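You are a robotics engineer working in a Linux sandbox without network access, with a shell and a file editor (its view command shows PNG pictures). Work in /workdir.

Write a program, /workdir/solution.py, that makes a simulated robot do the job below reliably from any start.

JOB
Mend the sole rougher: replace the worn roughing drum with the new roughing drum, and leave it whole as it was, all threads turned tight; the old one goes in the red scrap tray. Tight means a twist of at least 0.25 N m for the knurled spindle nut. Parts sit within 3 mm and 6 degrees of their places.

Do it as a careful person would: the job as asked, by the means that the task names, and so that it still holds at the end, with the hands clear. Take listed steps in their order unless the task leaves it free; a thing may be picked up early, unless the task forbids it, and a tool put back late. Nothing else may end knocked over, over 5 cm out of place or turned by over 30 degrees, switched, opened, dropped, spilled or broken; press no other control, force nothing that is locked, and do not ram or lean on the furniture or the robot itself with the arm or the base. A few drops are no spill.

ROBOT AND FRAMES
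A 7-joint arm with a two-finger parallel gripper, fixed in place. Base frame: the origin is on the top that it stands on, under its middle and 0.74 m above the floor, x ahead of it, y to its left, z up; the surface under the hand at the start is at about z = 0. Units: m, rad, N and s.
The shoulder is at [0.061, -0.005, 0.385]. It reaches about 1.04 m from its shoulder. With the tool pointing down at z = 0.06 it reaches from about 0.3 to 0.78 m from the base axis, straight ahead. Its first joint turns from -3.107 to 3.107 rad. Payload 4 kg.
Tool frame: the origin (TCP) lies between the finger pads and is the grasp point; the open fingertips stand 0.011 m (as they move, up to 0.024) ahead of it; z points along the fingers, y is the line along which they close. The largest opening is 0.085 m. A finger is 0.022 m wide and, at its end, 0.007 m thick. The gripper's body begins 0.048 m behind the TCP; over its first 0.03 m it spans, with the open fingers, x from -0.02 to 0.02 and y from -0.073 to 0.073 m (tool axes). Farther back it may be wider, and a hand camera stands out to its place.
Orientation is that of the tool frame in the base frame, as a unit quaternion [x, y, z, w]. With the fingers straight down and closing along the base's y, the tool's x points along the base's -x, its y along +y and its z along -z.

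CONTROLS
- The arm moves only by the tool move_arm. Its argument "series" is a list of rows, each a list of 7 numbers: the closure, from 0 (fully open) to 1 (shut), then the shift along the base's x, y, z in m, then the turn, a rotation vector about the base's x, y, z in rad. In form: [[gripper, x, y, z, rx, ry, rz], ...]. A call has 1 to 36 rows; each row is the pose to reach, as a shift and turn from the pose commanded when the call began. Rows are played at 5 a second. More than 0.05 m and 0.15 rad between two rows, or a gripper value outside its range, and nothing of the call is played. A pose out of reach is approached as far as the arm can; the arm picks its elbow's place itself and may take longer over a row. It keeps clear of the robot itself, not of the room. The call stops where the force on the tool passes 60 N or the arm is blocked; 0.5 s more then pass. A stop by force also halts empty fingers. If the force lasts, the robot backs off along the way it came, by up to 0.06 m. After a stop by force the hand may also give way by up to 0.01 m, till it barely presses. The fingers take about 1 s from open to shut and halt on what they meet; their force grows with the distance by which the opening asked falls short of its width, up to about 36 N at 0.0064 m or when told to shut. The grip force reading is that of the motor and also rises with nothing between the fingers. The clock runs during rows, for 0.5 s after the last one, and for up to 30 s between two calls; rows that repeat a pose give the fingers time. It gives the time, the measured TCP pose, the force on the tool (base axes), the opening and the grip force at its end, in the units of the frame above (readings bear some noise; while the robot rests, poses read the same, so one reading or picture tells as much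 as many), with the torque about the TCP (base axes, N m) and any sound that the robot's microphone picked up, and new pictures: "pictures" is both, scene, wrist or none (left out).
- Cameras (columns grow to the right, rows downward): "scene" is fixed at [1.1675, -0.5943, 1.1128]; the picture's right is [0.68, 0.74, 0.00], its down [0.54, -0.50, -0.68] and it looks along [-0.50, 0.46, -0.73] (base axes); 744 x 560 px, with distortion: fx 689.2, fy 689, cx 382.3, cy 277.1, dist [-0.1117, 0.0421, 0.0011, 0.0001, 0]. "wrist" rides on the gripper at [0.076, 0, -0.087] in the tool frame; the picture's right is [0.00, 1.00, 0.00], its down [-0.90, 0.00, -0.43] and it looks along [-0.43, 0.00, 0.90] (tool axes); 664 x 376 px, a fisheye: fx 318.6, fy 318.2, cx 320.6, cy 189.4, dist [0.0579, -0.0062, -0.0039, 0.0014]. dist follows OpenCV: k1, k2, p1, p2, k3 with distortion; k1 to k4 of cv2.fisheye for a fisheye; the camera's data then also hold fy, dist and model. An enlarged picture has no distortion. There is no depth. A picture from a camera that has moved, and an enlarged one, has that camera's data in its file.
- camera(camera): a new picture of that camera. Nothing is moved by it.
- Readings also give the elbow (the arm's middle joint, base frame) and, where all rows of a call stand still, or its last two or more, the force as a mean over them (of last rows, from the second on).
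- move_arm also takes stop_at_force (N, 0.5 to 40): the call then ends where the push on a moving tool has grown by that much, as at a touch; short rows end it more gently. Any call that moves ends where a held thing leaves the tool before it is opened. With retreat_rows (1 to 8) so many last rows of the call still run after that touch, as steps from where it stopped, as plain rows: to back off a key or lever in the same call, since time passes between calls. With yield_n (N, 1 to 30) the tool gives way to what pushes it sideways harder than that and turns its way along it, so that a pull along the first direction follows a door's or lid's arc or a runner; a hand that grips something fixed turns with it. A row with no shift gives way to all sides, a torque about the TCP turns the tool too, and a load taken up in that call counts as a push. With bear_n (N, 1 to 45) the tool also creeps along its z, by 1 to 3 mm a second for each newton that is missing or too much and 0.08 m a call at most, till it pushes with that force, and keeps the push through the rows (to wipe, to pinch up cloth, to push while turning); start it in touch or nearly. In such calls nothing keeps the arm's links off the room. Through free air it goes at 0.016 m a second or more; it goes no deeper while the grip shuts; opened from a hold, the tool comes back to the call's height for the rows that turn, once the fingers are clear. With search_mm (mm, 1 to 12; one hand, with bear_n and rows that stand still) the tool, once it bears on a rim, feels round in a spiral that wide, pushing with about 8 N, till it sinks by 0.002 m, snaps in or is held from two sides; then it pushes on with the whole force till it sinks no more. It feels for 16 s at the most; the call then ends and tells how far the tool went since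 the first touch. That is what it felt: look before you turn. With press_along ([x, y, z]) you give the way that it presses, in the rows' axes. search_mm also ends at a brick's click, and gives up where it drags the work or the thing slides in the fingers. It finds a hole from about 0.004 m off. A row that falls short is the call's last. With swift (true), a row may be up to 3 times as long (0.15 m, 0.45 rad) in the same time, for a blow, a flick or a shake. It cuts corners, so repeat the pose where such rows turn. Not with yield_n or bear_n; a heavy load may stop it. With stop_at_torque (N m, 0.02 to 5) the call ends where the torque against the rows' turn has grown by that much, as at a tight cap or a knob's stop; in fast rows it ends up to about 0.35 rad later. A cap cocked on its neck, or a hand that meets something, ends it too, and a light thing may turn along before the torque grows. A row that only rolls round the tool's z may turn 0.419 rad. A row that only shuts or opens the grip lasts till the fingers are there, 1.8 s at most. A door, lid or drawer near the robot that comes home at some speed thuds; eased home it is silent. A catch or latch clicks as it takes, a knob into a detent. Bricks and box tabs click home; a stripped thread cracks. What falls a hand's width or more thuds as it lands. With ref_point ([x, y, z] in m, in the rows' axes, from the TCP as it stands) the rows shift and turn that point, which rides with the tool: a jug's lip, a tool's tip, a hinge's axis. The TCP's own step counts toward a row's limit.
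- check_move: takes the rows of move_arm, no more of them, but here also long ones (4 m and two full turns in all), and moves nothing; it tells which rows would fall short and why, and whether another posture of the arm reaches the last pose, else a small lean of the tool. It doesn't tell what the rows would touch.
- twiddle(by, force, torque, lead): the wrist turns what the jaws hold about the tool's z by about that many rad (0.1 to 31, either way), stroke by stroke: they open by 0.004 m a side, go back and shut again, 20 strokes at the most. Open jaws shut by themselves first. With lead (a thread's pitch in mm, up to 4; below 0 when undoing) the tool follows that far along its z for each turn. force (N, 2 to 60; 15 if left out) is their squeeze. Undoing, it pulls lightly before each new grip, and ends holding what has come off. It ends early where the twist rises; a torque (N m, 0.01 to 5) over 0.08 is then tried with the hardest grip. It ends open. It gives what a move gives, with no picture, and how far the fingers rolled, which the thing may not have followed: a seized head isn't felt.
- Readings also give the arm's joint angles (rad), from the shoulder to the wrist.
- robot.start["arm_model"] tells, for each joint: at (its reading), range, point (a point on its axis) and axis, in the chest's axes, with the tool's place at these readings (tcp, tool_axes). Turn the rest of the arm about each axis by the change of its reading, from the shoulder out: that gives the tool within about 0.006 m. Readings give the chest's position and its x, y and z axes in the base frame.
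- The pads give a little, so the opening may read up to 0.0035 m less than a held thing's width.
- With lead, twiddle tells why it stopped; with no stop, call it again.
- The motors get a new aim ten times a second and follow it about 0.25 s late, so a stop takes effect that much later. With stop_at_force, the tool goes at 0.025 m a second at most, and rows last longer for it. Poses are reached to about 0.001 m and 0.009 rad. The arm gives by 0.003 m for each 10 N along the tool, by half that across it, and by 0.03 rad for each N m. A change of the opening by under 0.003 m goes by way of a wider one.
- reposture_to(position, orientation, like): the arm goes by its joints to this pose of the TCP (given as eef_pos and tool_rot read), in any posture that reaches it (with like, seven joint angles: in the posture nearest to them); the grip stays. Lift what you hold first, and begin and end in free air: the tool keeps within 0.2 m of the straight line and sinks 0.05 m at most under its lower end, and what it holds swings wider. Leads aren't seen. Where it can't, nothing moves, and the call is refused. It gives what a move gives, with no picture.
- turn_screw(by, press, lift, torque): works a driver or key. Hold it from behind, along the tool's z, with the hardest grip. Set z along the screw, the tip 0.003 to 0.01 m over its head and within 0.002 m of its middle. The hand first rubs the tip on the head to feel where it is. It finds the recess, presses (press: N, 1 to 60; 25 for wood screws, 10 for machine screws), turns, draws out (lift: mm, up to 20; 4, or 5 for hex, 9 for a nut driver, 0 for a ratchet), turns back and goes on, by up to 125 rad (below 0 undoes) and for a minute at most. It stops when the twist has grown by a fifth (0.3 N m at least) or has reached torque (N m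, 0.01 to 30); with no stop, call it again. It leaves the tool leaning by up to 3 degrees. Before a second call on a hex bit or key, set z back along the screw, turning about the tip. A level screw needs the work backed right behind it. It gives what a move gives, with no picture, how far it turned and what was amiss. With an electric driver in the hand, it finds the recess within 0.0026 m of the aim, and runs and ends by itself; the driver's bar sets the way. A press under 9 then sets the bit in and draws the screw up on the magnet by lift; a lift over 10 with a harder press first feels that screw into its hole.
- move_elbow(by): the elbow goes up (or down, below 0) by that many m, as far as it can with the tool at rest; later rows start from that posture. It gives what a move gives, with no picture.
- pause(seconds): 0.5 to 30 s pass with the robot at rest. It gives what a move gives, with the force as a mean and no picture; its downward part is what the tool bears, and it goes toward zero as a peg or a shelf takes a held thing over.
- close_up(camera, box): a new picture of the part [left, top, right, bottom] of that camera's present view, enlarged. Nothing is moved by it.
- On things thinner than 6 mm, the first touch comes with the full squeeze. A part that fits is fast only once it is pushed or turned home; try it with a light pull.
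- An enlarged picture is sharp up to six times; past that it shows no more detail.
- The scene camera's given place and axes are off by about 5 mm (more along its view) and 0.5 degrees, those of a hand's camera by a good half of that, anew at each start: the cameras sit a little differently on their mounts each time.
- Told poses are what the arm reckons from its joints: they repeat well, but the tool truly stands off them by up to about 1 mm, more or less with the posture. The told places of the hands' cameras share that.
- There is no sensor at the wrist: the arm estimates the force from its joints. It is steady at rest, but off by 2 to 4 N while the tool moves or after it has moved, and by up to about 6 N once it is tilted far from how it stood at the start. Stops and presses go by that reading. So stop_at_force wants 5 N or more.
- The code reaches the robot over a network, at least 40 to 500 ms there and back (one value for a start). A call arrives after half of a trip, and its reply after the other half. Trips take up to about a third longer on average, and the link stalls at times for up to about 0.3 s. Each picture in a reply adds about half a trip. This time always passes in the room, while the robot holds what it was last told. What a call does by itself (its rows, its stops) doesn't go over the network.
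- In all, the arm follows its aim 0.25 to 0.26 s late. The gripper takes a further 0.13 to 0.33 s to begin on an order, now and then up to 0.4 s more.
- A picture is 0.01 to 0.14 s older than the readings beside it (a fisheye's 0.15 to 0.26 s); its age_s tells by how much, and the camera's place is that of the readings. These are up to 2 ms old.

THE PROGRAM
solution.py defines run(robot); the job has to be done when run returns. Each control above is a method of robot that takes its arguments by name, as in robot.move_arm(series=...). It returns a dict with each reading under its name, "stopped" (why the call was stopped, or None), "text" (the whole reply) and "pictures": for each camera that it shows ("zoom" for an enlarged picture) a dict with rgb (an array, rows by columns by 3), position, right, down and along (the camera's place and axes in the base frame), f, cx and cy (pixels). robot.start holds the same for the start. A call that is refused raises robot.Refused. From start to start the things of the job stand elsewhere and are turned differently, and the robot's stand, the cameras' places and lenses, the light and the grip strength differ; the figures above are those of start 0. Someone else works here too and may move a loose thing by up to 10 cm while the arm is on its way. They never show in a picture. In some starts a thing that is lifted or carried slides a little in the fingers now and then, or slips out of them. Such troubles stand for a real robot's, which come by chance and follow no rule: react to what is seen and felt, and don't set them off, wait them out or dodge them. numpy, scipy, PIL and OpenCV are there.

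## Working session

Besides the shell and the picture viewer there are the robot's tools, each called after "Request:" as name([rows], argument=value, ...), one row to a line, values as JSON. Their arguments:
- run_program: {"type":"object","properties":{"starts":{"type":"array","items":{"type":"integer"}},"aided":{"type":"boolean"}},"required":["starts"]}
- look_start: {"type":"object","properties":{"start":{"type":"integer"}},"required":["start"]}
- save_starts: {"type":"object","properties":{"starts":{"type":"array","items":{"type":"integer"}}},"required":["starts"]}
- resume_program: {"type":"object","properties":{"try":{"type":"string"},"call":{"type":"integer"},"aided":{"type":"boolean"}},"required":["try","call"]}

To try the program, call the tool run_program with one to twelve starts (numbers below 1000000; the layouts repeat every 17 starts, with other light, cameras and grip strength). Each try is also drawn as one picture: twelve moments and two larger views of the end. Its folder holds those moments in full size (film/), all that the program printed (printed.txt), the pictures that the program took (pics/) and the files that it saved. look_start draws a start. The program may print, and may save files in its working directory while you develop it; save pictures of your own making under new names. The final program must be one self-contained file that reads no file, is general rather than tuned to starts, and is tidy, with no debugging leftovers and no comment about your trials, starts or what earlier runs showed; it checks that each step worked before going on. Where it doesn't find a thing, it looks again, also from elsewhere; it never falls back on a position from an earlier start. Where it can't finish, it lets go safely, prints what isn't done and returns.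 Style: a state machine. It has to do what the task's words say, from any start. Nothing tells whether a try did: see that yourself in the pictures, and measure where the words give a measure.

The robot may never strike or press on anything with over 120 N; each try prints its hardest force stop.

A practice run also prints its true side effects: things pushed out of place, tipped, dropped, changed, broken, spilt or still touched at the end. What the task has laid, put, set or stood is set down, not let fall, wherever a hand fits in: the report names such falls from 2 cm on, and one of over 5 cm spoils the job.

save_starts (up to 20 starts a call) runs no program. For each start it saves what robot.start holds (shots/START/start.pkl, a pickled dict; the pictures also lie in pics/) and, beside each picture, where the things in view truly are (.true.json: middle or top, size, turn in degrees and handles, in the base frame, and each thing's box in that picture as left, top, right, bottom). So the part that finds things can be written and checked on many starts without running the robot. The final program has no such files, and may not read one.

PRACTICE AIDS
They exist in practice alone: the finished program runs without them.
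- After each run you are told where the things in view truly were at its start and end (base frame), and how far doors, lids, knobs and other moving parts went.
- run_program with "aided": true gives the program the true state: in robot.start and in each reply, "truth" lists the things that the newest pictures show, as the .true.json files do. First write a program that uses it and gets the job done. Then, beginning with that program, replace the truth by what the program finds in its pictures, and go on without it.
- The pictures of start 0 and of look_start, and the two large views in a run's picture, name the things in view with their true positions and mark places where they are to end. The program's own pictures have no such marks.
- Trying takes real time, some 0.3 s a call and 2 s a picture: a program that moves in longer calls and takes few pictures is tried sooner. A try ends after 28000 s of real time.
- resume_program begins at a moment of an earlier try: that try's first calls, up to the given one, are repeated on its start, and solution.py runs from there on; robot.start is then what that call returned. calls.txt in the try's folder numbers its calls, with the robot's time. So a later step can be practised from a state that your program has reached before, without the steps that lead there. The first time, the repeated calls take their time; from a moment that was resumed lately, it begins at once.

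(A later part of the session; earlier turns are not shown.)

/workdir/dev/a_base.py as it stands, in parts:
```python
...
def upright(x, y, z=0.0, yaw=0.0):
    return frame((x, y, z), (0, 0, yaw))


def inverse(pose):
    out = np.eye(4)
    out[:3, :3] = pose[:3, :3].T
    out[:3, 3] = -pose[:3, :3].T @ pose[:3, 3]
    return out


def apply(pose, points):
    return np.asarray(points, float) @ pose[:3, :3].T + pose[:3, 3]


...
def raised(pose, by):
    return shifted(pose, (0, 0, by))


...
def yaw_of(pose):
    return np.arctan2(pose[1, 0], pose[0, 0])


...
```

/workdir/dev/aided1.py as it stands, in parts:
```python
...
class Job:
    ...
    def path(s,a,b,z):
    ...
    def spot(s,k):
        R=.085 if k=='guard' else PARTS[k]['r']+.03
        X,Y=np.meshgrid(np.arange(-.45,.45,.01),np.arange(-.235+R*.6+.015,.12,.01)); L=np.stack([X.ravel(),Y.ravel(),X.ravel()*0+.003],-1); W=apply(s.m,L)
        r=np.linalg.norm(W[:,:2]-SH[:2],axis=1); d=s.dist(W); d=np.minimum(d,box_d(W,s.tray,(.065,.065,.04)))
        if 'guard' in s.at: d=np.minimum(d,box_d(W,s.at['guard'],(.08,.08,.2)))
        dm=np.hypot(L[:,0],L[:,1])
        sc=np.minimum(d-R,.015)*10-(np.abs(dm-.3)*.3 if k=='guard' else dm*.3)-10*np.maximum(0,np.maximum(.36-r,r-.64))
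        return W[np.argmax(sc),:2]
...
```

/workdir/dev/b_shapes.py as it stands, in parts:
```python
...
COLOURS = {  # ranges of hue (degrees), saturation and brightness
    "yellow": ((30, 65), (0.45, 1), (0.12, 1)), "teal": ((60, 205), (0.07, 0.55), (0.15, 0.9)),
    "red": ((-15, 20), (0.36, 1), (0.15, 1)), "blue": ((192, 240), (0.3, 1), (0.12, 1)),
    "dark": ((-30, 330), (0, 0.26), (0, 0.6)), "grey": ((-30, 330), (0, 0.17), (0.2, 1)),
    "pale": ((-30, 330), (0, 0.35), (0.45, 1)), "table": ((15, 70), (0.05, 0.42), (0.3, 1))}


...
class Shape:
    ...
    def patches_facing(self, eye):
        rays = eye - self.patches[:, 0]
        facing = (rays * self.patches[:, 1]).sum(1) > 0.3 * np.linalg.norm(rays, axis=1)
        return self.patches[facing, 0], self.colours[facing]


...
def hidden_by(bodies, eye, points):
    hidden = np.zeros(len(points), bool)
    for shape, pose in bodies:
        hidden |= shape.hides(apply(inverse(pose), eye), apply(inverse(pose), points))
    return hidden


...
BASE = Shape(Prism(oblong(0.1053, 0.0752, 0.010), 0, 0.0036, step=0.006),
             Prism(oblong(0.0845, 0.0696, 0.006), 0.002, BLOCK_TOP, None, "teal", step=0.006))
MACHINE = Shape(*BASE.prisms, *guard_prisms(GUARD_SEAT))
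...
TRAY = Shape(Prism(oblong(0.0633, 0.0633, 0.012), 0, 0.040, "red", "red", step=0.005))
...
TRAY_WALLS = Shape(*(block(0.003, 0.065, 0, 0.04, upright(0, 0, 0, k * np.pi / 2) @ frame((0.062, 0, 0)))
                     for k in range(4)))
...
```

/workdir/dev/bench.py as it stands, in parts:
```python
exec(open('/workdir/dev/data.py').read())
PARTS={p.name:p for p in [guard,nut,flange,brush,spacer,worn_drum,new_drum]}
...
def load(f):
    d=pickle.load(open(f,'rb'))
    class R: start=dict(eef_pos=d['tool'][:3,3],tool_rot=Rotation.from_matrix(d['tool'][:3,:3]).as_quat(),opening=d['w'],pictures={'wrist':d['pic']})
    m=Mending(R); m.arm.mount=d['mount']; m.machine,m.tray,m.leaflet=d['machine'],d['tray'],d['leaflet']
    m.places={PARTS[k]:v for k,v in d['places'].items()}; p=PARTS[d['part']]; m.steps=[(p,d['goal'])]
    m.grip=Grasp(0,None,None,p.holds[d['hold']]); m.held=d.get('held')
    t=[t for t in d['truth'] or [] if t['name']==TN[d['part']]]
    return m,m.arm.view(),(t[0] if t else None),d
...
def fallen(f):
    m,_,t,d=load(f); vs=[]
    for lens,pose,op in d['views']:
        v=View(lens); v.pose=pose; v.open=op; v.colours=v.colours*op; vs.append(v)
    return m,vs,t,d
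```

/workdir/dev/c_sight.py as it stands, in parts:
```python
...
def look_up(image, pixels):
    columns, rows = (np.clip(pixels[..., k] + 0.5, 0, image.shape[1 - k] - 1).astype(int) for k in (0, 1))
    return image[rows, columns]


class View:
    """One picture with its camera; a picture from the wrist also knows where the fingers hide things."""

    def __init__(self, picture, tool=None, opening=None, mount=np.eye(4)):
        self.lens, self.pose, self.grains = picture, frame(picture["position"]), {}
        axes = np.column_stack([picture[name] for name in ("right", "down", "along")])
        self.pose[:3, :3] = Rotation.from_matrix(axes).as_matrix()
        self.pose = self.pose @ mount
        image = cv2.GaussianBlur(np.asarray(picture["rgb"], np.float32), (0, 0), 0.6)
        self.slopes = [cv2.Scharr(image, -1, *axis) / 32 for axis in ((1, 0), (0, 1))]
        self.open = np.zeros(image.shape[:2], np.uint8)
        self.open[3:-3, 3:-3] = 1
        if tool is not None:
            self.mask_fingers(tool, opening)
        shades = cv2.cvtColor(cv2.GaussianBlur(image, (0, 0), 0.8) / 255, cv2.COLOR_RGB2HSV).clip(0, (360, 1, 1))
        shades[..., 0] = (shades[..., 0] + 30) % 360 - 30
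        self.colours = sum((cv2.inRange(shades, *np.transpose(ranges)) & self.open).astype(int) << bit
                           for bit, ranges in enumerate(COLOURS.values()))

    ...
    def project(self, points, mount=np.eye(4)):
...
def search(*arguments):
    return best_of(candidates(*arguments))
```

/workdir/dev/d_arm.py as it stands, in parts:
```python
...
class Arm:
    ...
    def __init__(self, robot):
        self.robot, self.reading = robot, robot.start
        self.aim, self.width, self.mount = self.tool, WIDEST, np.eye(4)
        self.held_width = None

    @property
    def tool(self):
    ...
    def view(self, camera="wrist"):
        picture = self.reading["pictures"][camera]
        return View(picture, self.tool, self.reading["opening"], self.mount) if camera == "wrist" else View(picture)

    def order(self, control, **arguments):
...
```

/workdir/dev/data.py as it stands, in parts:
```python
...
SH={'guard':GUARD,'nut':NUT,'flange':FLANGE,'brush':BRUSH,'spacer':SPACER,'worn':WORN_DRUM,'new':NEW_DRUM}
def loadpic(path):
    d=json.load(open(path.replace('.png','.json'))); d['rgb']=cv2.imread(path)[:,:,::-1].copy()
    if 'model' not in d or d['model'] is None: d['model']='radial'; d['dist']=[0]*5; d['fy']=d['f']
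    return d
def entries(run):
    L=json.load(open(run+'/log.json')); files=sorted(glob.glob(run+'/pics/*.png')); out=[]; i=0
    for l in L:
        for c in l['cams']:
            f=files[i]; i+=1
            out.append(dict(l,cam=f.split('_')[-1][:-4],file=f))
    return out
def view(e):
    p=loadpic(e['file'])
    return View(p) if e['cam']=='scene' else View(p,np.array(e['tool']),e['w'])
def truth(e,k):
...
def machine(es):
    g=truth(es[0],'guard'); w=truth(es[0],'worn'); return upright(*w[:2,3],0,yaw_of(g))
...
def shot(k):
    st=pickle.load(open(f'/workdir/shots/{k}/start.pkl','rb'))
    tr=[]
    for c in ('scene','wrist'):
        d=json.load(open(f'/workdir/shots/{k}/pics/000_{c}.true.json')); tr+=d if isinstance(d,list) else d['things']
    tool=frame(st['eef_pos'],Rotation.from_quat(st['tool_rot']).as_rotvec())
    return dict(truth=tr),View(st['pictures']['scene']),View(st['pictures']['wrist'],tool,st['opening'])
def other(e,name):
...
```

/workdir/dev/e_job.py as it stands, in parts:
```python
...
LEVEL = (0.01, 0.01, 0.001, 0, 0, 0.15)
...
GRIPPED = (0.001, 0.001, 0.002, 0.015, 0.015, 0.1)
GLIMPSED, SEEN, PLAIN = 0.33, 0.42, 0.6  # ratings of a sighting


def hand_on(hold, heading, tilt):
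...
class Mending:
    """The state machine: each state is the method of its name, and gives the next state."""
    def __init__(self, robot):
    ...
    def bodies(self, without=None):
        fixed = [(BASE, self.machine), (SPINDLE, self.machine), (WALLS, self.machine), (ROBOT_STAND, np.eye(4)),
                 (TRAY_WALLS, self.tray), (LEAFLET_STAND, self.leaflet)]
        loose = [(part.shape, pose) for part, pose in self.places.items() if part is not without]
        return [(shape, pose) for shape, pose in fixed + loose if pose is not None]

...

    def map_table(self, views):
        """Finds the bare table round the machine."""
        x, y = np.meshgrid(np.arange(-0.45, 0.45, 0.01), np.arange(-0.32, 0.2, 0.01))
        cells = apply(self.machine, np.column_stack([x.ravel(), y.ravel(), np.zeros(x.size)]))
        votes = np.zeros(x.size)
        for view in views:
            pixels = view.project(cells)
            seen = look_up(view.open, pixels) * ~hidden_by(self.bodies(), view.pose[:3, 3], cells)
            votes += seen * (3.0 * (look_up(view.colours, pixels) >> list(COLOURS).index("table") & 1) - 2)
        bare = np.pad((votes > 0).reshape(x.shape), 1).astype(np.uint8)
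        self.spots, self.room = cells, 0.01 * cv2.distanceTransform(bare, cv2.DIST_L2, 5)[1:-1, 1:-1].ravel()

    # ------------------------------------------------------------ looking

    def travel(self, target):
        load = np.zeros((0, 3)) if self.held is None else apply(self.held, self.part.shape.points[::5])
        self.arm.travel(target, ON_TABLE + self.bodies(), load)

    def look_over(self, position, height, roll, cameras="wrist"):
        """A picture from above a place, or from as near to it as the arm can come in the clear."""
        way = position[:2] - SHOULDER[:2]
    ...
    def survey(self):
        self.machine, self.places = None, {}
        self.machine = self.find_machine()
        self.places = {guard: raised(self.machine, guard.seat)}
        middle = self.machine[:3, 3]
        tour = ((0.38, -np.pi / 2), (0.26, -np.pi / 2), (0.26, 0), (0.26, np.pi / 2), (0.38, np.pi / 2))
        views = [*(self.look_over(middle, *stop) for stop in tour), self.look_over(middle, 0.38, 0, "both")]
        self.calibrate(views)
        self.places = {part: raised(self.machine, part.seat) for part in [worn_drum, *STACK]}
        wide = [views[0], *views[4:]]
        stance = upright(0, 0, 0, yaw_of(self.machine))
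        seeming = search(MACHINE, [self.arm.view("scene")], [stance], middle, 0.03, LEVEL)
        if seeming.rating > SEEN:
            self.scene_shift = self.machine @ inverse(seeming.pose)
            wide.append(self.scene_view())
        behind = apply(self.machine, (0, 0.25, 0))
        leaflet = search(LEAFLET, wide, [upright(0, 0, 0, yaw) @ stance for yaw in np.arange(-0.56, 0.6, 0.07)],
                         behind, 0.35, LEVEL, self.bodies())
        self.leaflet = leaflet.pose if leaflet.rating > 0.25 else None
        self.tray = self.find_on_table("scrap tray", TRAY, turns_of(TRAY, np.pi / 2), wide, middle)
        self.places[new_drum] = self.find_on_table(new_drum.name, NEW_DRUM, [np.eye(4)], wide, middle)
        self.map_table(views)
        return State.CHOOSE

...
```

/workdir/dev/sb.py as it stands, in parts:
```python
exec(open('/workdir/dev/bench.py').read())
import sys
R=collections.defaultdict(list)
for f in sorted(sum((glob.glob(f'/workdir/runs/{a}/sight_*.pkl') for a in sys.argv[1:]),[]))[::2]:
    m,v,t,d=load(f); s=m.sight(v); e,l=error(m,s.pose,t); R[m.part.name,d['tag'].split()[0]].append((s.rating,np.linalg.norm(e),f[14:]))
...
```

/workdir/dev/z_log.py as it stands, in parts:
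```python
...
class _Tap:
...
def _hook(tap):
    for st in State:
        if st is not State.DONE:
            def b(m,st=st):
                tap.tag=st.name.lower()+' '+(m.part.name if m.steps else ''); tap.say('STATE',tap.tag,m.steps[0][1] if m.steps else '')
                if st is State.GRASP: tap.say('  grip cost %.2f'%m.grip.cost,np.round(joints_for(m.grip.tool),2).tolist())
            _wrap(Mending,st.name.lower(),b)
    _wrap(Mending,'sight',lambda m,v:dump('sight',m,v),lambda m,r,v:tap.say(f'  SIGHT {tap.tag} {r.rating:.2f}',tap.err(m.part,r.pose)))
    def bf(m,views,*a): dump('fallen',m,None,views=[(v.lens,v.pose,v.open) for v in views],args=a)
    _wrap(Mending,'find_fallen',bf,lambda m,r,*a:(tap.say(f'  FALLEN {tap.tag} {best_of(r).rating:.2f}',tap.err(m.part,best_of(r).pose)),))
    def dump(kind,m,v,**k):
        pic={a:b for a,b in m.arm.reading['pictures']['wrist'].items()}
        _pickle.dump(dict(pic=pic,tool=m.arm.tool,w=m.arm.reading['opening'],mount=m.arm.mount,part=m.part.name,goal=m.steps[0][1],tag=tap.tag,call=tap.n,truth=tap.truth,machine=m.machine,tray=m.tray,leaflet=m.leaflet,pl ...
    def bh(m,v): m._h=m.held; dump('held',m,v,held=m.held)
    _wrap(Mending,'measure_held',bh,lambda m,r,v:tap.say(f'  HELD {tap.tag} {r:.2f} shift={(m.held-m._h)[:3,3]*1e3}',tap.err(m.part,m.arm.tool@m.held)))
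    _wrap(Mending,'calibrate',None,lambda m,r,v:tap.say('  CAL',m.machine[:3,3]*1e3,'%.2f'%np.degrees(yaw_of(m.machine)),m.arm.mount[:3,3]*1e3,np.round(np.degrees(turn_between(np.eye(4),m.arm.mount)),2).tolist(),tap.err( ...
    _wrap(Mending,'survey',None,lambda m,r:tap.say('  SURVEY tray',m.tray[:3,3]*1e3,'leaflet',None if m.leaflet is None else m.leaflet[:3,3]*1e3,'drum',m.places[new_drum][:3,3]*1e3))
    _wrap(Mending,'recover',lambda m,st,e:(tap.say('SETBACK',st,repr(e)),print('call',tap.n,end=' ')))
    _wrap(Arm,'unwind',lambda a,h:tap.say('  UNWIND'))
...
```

```bash
cd /workdir && cat > /tmp/t7.py <<'EOF'
exec(open('/workdir/dev/bench.py').read())
import sys
def hsv(c): 
    s=cv2.cvtColor(np.float32(c).reshape(1,-1,3)/255,cv2.COLOR_RGB2HSV)[0]; s[:,0]=(s[:,0]+30)%360-30; return s
out={}
for r in sorted(glob.glob('runs/02[123458]*')):
    if not os.path.exists(r+'/log.json'): continue
    es=entries(r)
    try: m=machine(es)
    except Exception: continue
    x,y=np.meshgrid(np.arange(-.45,.45,.01),np.arange(-.32,.2,.01)); cells=apply(m,np.column_stack([x.ravel(),y.ravel(),0*x.ravel()]))
    cs=[]
    for e in [e for e in es if e['tag'].startswith('survey') and e['cam']=='wrist'][:6]:
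        v=view(e); px=v.project(cells); ok=(look_up(v.open,px)>0)&~hidden_by([(MACHINE,m)],v.pose[:3,3],cells)
        cs.append(look_up(cv2.GaussianBlur(v.lens['rgb'],(0,0),1),px[ok]))
    cs=np.vstack(cs).astype(float); h=hsv(cs); ok=(h[:,0]>10)&(h[:,0]<75)&(h[:,1]<.45)&(h[:,2]>.3)
    un=ok&(h[:,2]<.98)
    chroma=np.median(cs[un]/cs[un][:,1:2],0); tab=chroma*np.median(cs[ok][:,1])
    D=dict(tab=tab,table=cs[ok][::10],all=cs[::10])
    for f in sorted(glob.glob(r+'/sight_*.pkl')):
        mm,v,t,d=load(f)
        if t is None or t['tilt']>3: continue
        p=mm.part; pose=upright(*t['centre'][:2],t['centre'][2]-p.shape.middle[2]) if p is not guard else None
        if pose is None: pose=mm.places[p]
        pts,col=p.shape.patches_facing(apply(inverse(pose),v.pose[:3,3])); w=apply(pose,pts); px=v.project(w)
        ok=(look_up(v.open,px)>0)&~hidden_by([(p.shape,pose),*mm.bodies(p)],v.pose[:3,3],w)
        im=cv2.GaussianBlur(v.lens['rgb'].astype(np.float32),(0,0),1)
        for c in set(col):
            D.setdefault((p.name,list(COLOURS)[c]),[]).append(look_up(im,px[ok&(col==c)]))
        for nm,sh,po in (('base',BASE,mm.machine),('tray',TRAY,mm.tray)):
            pts,col=sh.patches_facing(apply(inverse(po),v.pose[:3,3])); w=apply(po,pts); px=v.project(w)
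            ok=(look_up(v.open,px)>0)&~hidden_by([b for b in mm.bodies() if b[0] is not TRAY_WALLS]+[(sh,po)],v.pose[:3,3],w)
            D.setdefault((nm,''),[]).append(look_up(im,px[ok]))
    out[r]=D; print(r,tab,hsv(tab),'%.2f %.2f'%(len(D['table'])/len(D['all']),un.mean()),flush=True)
pickle.dump(out,open('/tmp/colours.pkl','wb'))
EOF
python3 /tmp/t7.py
```

```text
runs/021_start2 [190.24 171.   142.65] [[35.74  0.25  0.75]] 0.71 0.71
runs/021_start3 [188.74 177.   156.61] [[38.07  0.17  0.74]] 0.82 0.82
runs/021_start4 [175.69 163.   137.41] [[40.11  0.22  0.69]] 0.75 0.75
runs/021_start5 [161.01 157.   136.07] [[50.36  0.15  0.63]] 0.77 0.77
runs/021_start7 [221.89 193.   157.34] [[33.15  0.29  0.87]] 0.77 0.57
runs/021_start9 [225.45 210.   174.85] [[41.68  0.22  0.88]] 0.72 0.56
runs/022_start0 [168.   154.   130.85] [[37.39  0.22  0.66]] 0.78 0.78
runs/022_start10 [223.89 212.   185.37] [[41.48  0.17  0.88]] 0.63 0.58
runs/022_start11 [207.53 199.   172.77] [[45.28  0.17  0.81]] 0.71 0.66
runs/022_start12 [193.86 177.   157.66] [[32.06  0.19  0.76]] 0.58 0.58
runs/022_start13 [209.13 187.   151.42] [[36.99  0.28  0.82]] 0.79 0.72
runs/022_start14 [201.96 188.   157.92] [[40.98  0.22  0.79]] 0.81 0.81
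runs/022_start15 [170.65 162.   131.62] [[46.7   0.23  0.67]] 0.74 0.74
runs/022_start16 [201.09 188.   160.62] [[40.59  0.2   0.79]] 0.76 0.76
runs/022_start8 [214.04 200.   166.27] [[42.37  0.22  0.84]] 0.72 0.70
runs/023_start102 [215.26 195.   158.92] [[38.42  0.26  0.84]] 0.82 0.67
runs/023_start103 [208.63 191.   158.72] [[38.81  0.24  0.82]] 0.70 0.68
runs/023_start104 [158.51 145.   121.23] [[38.26  0.24  0.62]] 0.69 0.69
runs/023_start112 [183.68 172.   145.4 ] [[41.69  0.21  0.72]] 0.63 0.63
runs/023_start114 [222.   198.   162.74] [[35.7   0.27  0.87]] 0.65 0.53
runs/023_start12 [193.9  177.   157.66] [[32.02  0.19  0.76]] 0.58 0.58
runs/024_start0 [168.  154.  130.9] [[37.36  0.22  0.66]] 0.78 0.78
runs/024_start1 [235.91 220.   182.19] [[42.23  0.23  0.93]] 0.71 0.47
runs/024_start3 [184.53 173.   153.04] [[38.03  0.17  0.72]] 0.82 0.82
runs/024_start4 [175.69 163.   137.41] [[40.11  0.22  0.69]] 0.75 0.75
runs/024_start5 [159.97 156.   135.2 ] [[50.37  0.15  0.63]] 0.77 0.77
runs/024_start7 [224.3  195.   158.89] [[33.12  0.29  0.88]] 0.77 0.52
runs/025_start0 [168.   154.   130.86] [[37.38  0.22  0.66]] 0.78 0.78
runs/025_start1 [229.02 214.   177.26] [[42.59  0.23  0.9 ]] 0.71 0.51
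runs/025_start2 [190.24 171.   142.65] [[35.74  0.25  0.75]] 0.71 0.71
runs/025_start3 [184.53 173.   153.04] [[38.03  0.17  0.72]] 0.82 0.82
runs/025_start4 [175.7  163.   137.41] [[40.1   0.22  0.69]] 0.75 0.75
runs/025_start5 [159.97 156.   135.2 ] [[50.37  0.15  0.63]] 0.77 0.77
runs/025_start6 [210.57 191.   157.45] [[37.9   0.25  0.83]] 0.77 0.69
runs/025_start8 [212.95 199.   165.43] [[42.39  0.22  0.84]] 0.71 0.70
runs/028_start204 [182.98 179.   155.3 ] [[51.38  0.15  0.72]] 0.78 0.78
runs/028_start205 [186.72 171.   143.27] [[38.29  0.23  0.73]] 0.67 0.67
runs/028_start210 [204.97 199.   174.24] [[48.34  0.15  0.8 ]] 0.76 0.72
runs/028_start211 [193.66 183.   156.86] [[42.62  0.19  0.76]] 0.75 0.75
runs/028_start212 [233.65 213.   171.08] [[40.2   0.27  0.92]] 0.73 0.52
runs/028_start213 [180.31 166.   144.85] [[35.78  0.2   0.71]] 0.66 0.66
runs/028_start214 [181.45 164.   139.52] [[35.03  0.23  0.71]] 0.65 0.65
runs/028_start215 [202.12 183.   148.14] [[38.75  0.27  0.79]] 0.75 0.73
runs/028_start216 [178.44 174.   157.6 ] [[47.22  0.12  0.7 ]] 0.50 0.50
runs/028_start217 [169.88 153.   125.51] [[37.18  0.26  0.67]] 0.78 0.78
runs/028_start218 [218.96 186.   148.59] [[31.9   0.32  0.86]] 0.84 0.68
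runs/028_start219 [229.85 198.   156.83] [[33.83  0.32  0.9 ]] 0.81 0.59
```

```bash
cd /workdir && cat > /tmp/t8.py <<'EOF'
import pickle,numpy as np,cv2
import matplotlib; matplotlib.use('Agg'); import matplotlib.pyplot as plt
out=pickle.load(open('/tmp/colours.pkl','rb'))
def hsv(c): 
    s=cv2.cvtColor(np.float32(c).reshape(1,-1,3)/255,cv2.COLOR_RGB2HSV)[0]; s[:,0]=(s[:,0]+30)%360-30; return s
keys=sorted({k for D in out.values() for k in D if isinstance(k,tuple)})+['table']
np.set_printoptions(precision=2,suppress=True,linewidth=200)
T=np.array([200,186,157.])
fig,ax=plt.subplots(4,len(keys),figsize=(2.0*len(keys),9))
for j,k in enumerate(keys):
    for norm in (0,1):
        A=[]
        for r,D in out.items():
            if k not in D: continue
            c=np.vstack(D[k]).astype(float) if k!='table' else D[k]
            if not len(c): continue
            if norm:
                clip=c.max(1)>250
                c=c*(T/D['tab'])
            A.append(hsv(c)[np.random.default_rng(0).integers(len(c),size=60)])
        med=np.array([np.median(a,0) for a in A]); A=np.vstack(A)
        print(k,'norm' if norm else 'raw ','H',np.percentile(A[:,0],[5,50,95]).round(),'S',np.percentile(A[:,1],[2,10,50,90,98]),'V',np.percentile(A[:,2],[2,10,50,90,98]),'| run medians S',med[:,1].min().round(2),med[:,1].max().round(2),'V',med[:,2].min().round(2),med[:,2].max().round(2))
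        ax[2*norm,j].scatter(A[:,0],A[:,1],s=1); ax[2*norm,j].set_xlim(-30,330); ax[2*norm,j].set_ylim(0,1); ax[2*norm,j].set_title(str(k)[:24],fontsize=7)
        ax[2*norm+1,j].scatter(A[:,2],A[:,1],s=1); ax[2*norm+1,j].set_xlim(0,1.2); ax[2*norm+1,j].set_ylim(0,1)
plt.tight_layout(); plt.savefig('/tmp/m.png',dpi=75)
EOF
python3 /tmp/t8.py
```

```text
Traceback (most recent call last):
  File "/tmp/t8.py", line 2, in <module>
    import matplotlib; matplotlib.use('Agg'); import matplotlib.pyplot as plt
    ^^^^^^^^^^^^^^^^^
ModuleNotFoundError: No module named 'matplotlib'
```

```bash
cd /workdir && cat > /tmp/t8.py <<'EOF'
import pickle,numpy as np,cv2
out=pickle.load(open('/tmp/colours.pkl','rb'))
def hsv(c): 
    s=cv2.cvtColor(np.float32(c).reshape(1,-1,3)/255,cv2.COLOR_RGB2HSV)[0]; s[:,0]=(s[:,0]+30)%360-30; return s
keys=sorted({k for D in out.values() for k in D if isinstance(k,tuple)})+['table']
np.set_printoptions(precision=2,suppress=True,linewidth=200)
T=np.array([200,186,157.])
for j,k in enumerate(keys):
    for norm in (0,1):
        A=[]
        for r,D in out.items():
            if k not in D: continue
            c=np.vstack(D[k]).astype(float) if k!='table' else D[k]
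            if not len(c): continue
            if norm:
                c=c*(T/D['tab'])
            A.append(hsv(c)[np.random.default_rng(0).integers(len(c),size=100)])
        med=np.array([np.median(a,0) for a in A]); A=np.vstack(A)
        print('%-28s'%str(k),'norm' if norm else 'raw ','H',np.percentile(A[:,0],[5,50,95]).round(),'S',np.percentile(A[:,1],[2,10,50,90,98]),'V',np.percentile(A[:,2],[2,10,50,90,98]),'| S',med[:,1].min().round(2),med[:,1].max().round(2),'V',med[:,2].min().round(2),med[:,2].max().round(2))
EOF
python3 /tmp/t8.py
```

```text
('base', '')                 raw  H [162. 180. 191.] S [0.15 0.2  0.29 0.34 0.39] V [0.33 0.41 0.54 0.66 0.71] | S 0.18 0.39 V 0.43 0.65
('base', '')                 norm H [175. 181. 183.] S [0.18 0.21 0.29 0.32 0.34] V [0.35 0.42 0.57 0.65 0.7 ] | S 0.25 0.33 V 0.36 0.64
('brass brush', 'yellow')    raw  H [37. 40. 44.] S [0.57 0.6  0.64 0.68 0.7 ] V [0.31 0.37 0.49 0.66 0.76] | S 0.58 0.69 V 0.39 0.71
('brass brush', 'yellow')    norm H [39. 41. 42.] S [0.59 0.61 0.63 0.66 0.68] V [0.32 0.37 0.5  0.65 0.73] | S 0.61 0.65 V 0.41 0.62
('clamp flange', 'grey')     raw  H [ 23.  56. 193.] S [0.   0.02 0.06 0.13 0.17] V [0.29 0.33 0.46 0.89 1.  ] | S 0.01 0.18 V 0.32 1.0
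('clamp flange', 'grey')     norm H [ 37.  62. 200.] S [0.01 0.03 0.05 0.08 0.1 ] V [0.3  0.34 0.48 0.92 1.14] | S 0.02 0.1 V 0.32 1.12
('guard', 'yellow')          raw  H [42. 45. 49.] S [0.52 0.65 0.79 0.86 0.91] V [0.58 0.68 0.85 1.   1.  ] | S 0.65 0.84 V 0.72 1.0
('guard', 'yellow')          norm H [44. 46. 50.] S [0.49 0.65 0.79 0.86 0.9 ] V [0.61 0.72 0.86 0.97 1.05] | S 0.64 0.84 V 0.78 1.0
('new drum', 'dark')         raw  H [  2.  28. 299.] S [0.01 0.02 0.06 0.15 0.2 ] V [0.15 0.2  0.27 0.35 0.38] | S 0.01 0.19 V 0.19 0.37
('new drum', 'dark')         norm H [10. 26. 47.] S [0.01 0.03 0.05 0.08 0.11] V [0.15 0.21 0.28 0.34 0.37] | S 0.02 0.08 V 0.24 0.35
('new drum', 'red')          raw  H [ 8. 11. 13.] S [0.62 0.65 0.7  0.75 0.78] V [0.23 0.27 0.37 0.49 0.53] | S 0.64 0.77 V 0.25 0.49
('new drum', 'red')          norm H [ 9. 11. 13.] S [0.63 0.65 0.69 0.74 0.77] V [0.26 0.29 0.36 0.47 0.54] | S 0.65 0.76 V 0.29 0.49
('spacer', 'blue')           raw  H [210. 214. 217.] S [0.2  0.41 0.52 0.56 0.58] V [0.18 0.25 0.39 0.65 0.81] | S 0.39 0.56 V 0.25 0.78
('spacer', 'blue')           norm H [211. 214. 215.] S [0.22 0.47 0.52 0.54 0.56] V [0.19 0.26 0.4  0.69 0.87] | S 0.47 0.54 V 0.23 0.79
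('spindle nut', 'dark')      raw  H [ 18.  46. 260.] S [0.01 0.02 0.06 0.18 0.27] V [0.12 0.16 0.22 0.38 0.47] | S 0.01 0.2 V 0.15 0.4
('spindle nut', 'dark')      norm H [ 28.  48. 106.] S [0.02 0.02 0.04 0.09 0.24] V [0.14 0.16 0.22 0.39 0.45] | S 0.02 0.08 V 0.17 0.37
('tray', '')                 raw  H [ 1.  4. 10.] S [0.26 0.53 0.7  0.81 0.84] V [0.23 0.33 0.51 0.79 0.93] | S 0.26 0.75 V 0.31 0.82
('tray', '')                 norm H [ 2.  4. 11.] S [0.23 0.53 0.7  0.81 0.84] V [0.24 0.35 0.51 0.8  0.88] | S 0.22 0.75 V 0.36 0.87
('worn drum', 'dark')        raw  H [ -9.  26. 304.] S [0.01 0.02 0.06 0.14 0.19] V [0.19 0.23 0.3  0.37 0.39] | S 0.01 0.19 V 0.19 0.39
('worn drum', 'dark')        norm H [-2. 19. 42.] S [0.02 0.02 0.04 0.07 0.1 ] V [0.22 0.26 0.29 0.35 0.38] | S 0.02 0.07 V 0.21 0.38
table                        raw  H [32. 39. 52.] S [0.08 0.14 0.22 0.28 0.32] V [0.39 0.54 0.75 0.95 1.  ] | S 0.12 0.31 V 0.62 0.91
table                        norm H [38. 41. 50.] S [0.07 0.16 0.21 0.24 0.26] V [0.39 0.58 0.78 0.92 0.97] | S 0.19 0.22 V 0.75 0.84
```

```bash
cd /workdir && rm -rf dev_bak3 && cp -r dev dev_bak3 && python3 - <<'EOF'
import re
p='dev/c_sight.py'; s=open(p).read()
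s=s.replace('''    def __init__(self, picture, tool=None, opening=None, mount=np.eye(4)):
''','''    def __init__(self, picture, gains, tool=None, opening=None, mount=np.eye(4)):
''')
s=s.replace('''        shades = cv2.cvtColor(cv2.GaussianBlur(image, (0, 0), 0.8) / 255, cv2.COLOR_RGB2HSV).clip(0, (360, 1, 1))
        shades[..., 0]''','''        self.image = cv2.GaussianBlur(image, (0, 0), 0.8) / 255
        self.sort_colours(gains)

    def sort_colours(self, gains):
        """Gives each pixel one bit for each colour that it has, once the gains have evened out the camera's cast."""
        shades = cv2.cvtColor(np.float32(self.image * gains).clip(0, min(1, *gains)), cv2.COLOR_RGB2HSV)
        shades[..., 0]''')
open(p,'w').write(s)

p='dev/d_arm.py'; s=open(p).read()
s=s.replace('''        self.held_width = None

    @property''','''        self.held_width, self.gains = None, {"wrist": np.ones(3), "scene": np.ones(3)}

    @property''')
s=s.replace('''        picture = self.reading["pictures"][camera]
        return View(picture, self.tool, self.reading["opening"], self.mount) if camera == "wrist" else View(picture)
''','''        hand = (self.tool, self.reading["opening"], self.mount) if camera == "wrist" else ()
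        return View(self.reading["pictures"][camera], self.gains[camera], *hand)
''')
open(p,'w').write(s)

p='dev/b_shapes.py'; s=open(p).read()
s=s.replace('''    "dark": ((-30, 330), (0, 0.26), (0, 0.6)), "grey": ((-30, 330), (0, 0.17), (0.2, 1)),
    "pale": ((-30, 330), (0, 0.35), (0.45, 1)), "table": ((15, 70), (0.05, 0.42), (0.3, 1))}
''','''    "dark": ((-30, 330), (0, 0.15), (0, 0.52)), "grey": ((-30, 330), (0, 0.14), (0.2, 1)),
    "pale": ((-30, 330), (0, 0.35), (0.45, 1)), "table": ((15, 70), (0.05, 0.42), (0.3, 1))}
TABLE_RGB = np.array([0.755, 0.7, 0.59])  # as a camera without a cast shows it
''')
open(p,'w').write(s)

p='dev/e_job.py'; s=open(p).read()
a=s.index('    def map_table(self, views):'); b=s.index('    # ------------------------------------------------------------ looking')
s=s[:a]+'''    def table_votes(self, view):
        """For each spot: 1 where the view shows bare table, -2 where it shows something else, 0 where it is hidden."""
        pixels = view.project(self.spots)
        seen = look_up(view.open, pixels) * ~hidden_by(self.bodies(), view.pose[:3, 3], self.spots)
        return seen * (3.0 * (look_up(view.colours, pixels) >> list(COLOURS).index("table") & 1) - 2)

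    def balance(self, camera, views):
        """Finds a camera's colour cast and exposure from the way that it shows the table."""
        shades = np.vstack([look_up(view.image, view.project(self.spots[self.table_votes(view) > 0])) for view in views])
        if len(shades) > 50:
            self.arm.gains[camera] = TABLE_RGB / np.percentile(shades, 40, axis=0)
        for view in views:
            view.sort_colours(self.arm.gains[camera])

    def map_table(self, views):
        """Finds how much bare table lies round each spot."""
        bare = sum(map(self.table_votes, views)).reshape(BENCH.shape[:2]) > 0
        self.room = 0.01 * cv2.distanceTransform(np.pad(np.uint8(bare), 1), cv2.DIST_L2, 5)[1:-1, 1:-1].ravel()

'''+s[b:]
s=s.replace('''GLIMPSED, SEEN, PLAIN = 0.33, 0.42, 0.6  # ratings of a sighting
''','''GLIMPSED, SEEN, PLAIN = 0.33, 0.42, 0.6  # ratings of a sighting
BENCH = np.mgrid[-0.45:0.45:0.01, -0.32:0.2:0.01, :1].squeeze(-1).T  # spots on the table, in the machine's frame
''')
s=s.replace('''        wide = [views[0], *views[4:]]
        stance = upright(0, 0, 0, yaw_of(self.machine))
        seeming = search(MACHINE, [self.arm.view("scene")], [stance], middle, 0.03, LEVEL)
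''','''        self.spots = apply(self.machine, BENCH.reshape(-1, 3))
        scene, wide = self.arm.view("scene"), [views[0], *views[4:]]
        self.balance("wrist", views)
        self.balance("scene", [scene])
        stance = upright(0, 0, 0, yaw_of(self.machine))
        seeming = search(MACHINE, [scene], [stance], middle, 0.03, LEVEL)
''')
open(p,'w').write(s)

p='dev/data.py'; s=open(p).read()
s=s.replace("View(p) if","View(p,ONE) if").replace("View(p,np.array","View(p,ONE,np.array").replace("View(st['pictures']['scene'])","View(st['pictures']['scene'],ONE)").replace("View(st['pictures']['wrist'],tool","View(st['pictures']['wrist'],ONE,tool")
s=s.replace("def loadpic","ONE=np.ones(3)\ndef loadpic")
s+='''
def gains_of(run):
    f=run+'/gains.json'
    if not os.path.exists(f):
        es=entries(run); m=Mending.__new__(Mending); m.machine=machine(es); m.tray=m.leaflet=None; m.places={guard:raised(m.machine,.034)}
        m.spots=apply(m.machine,BENCH.reshape(-1,3)); m.arm=type('A',(),dict(gains={'wrist':ONE,'scene':ONE}))
        for c in ('wrist','scene'): m.balance(c,[view(e) for e in es if e['tag'].startswith('survey') and e['cam']==c][:6 if c=='wrist' else 1])
        json.dump({k:v.tolist() for k,v in m.arm.gains.items()},open(f,'w'))
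    return {k:np.array(v) for k,v in json.load(open(f)).items()}
'''
open(p,'w').write(s)
p='dev/bench.py'; s=open(p).read()
s=s.replace("m=Mending(R); ","m=Mending(R); m.arm.gains=d.get('gains') or gains_of(os.path.dirname(f)); ")
s=s.replace("v=View(lens);","v=View(lens,m.arm.gains['wrist']);")
open(p,'w').write(s)
p='dev/z_log.py'; s=open(p).read()
s=s.replace("mount=m.arm.mount,part","mount=m.arm.mount,gains=m.arm.gains,part")
s=s.replace("'drum',m.places[new_drum][:3,3]*1e3)","'drum',m.places[new_drum][:3,3]*1e3,'gains',m.arm.gains['wrist']*100,m.arm.gains['scene']*100)")
open(p,'w').write(s)
EOF
./build.sh z_log; python3 - <<'EOF'
exec(open('/workdir/dev/bench.py').read())
print(BENCH.shape,BENCH[0,0],BENCH[0,1],BENCH[1,0])
for r in sorted(glob.glob('/workdir/runs/028*')): print(r,gains_of(r))
EOF
```

```text
(52, 90, 3) [-0.45 -0.32  0.  ] [-0.44 -0.32  0.  ] [-0.45 -0.31  0.  ]
/workdir/runs/028_start204 {'wrist': array([1.12, 1.06, 1.03]), 'scene': array([1.26, 1.23, 1.21])}Traceback (most recent call last):
  File "<stdin>", line 3, in <module>
  File "<string>", line 82, in gains_of
  File "core", line 894, in balance
  File "core", line 280, in sort_colours
cv2.error: OpenCV(4.12.0) /io/opencv/modules/imgproc/src/color.simd_helpers.hpp:94: error: (-2:Unspecified error) in function 'cv::impl::{anonymous}::CvtHelper<VScn, VDcn, VDepth, sizePolicy>::CvtHelper(cv::InputArray, cv::OutputArray, int) [with VScn = cv::impl::{anonymous}::Set<3, 4>; VDcn = cv::impl::{anonymous}::Set<3>; VDepth = cv::impl::{anonymous}::Set<0, 5>; cv::impl::{anonymous}::SizePolicy sizePolicy = cv::impl::<unnamed>::NONE; cv::InputArray = const cv::_InputArray&; cv::OutputArray = const cv::_OutputArray&]'
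> Unsupported depth of input image:
>     'VDepth::contains(depth)'
> where
>     'depth' is 6 (CV_64F)
```

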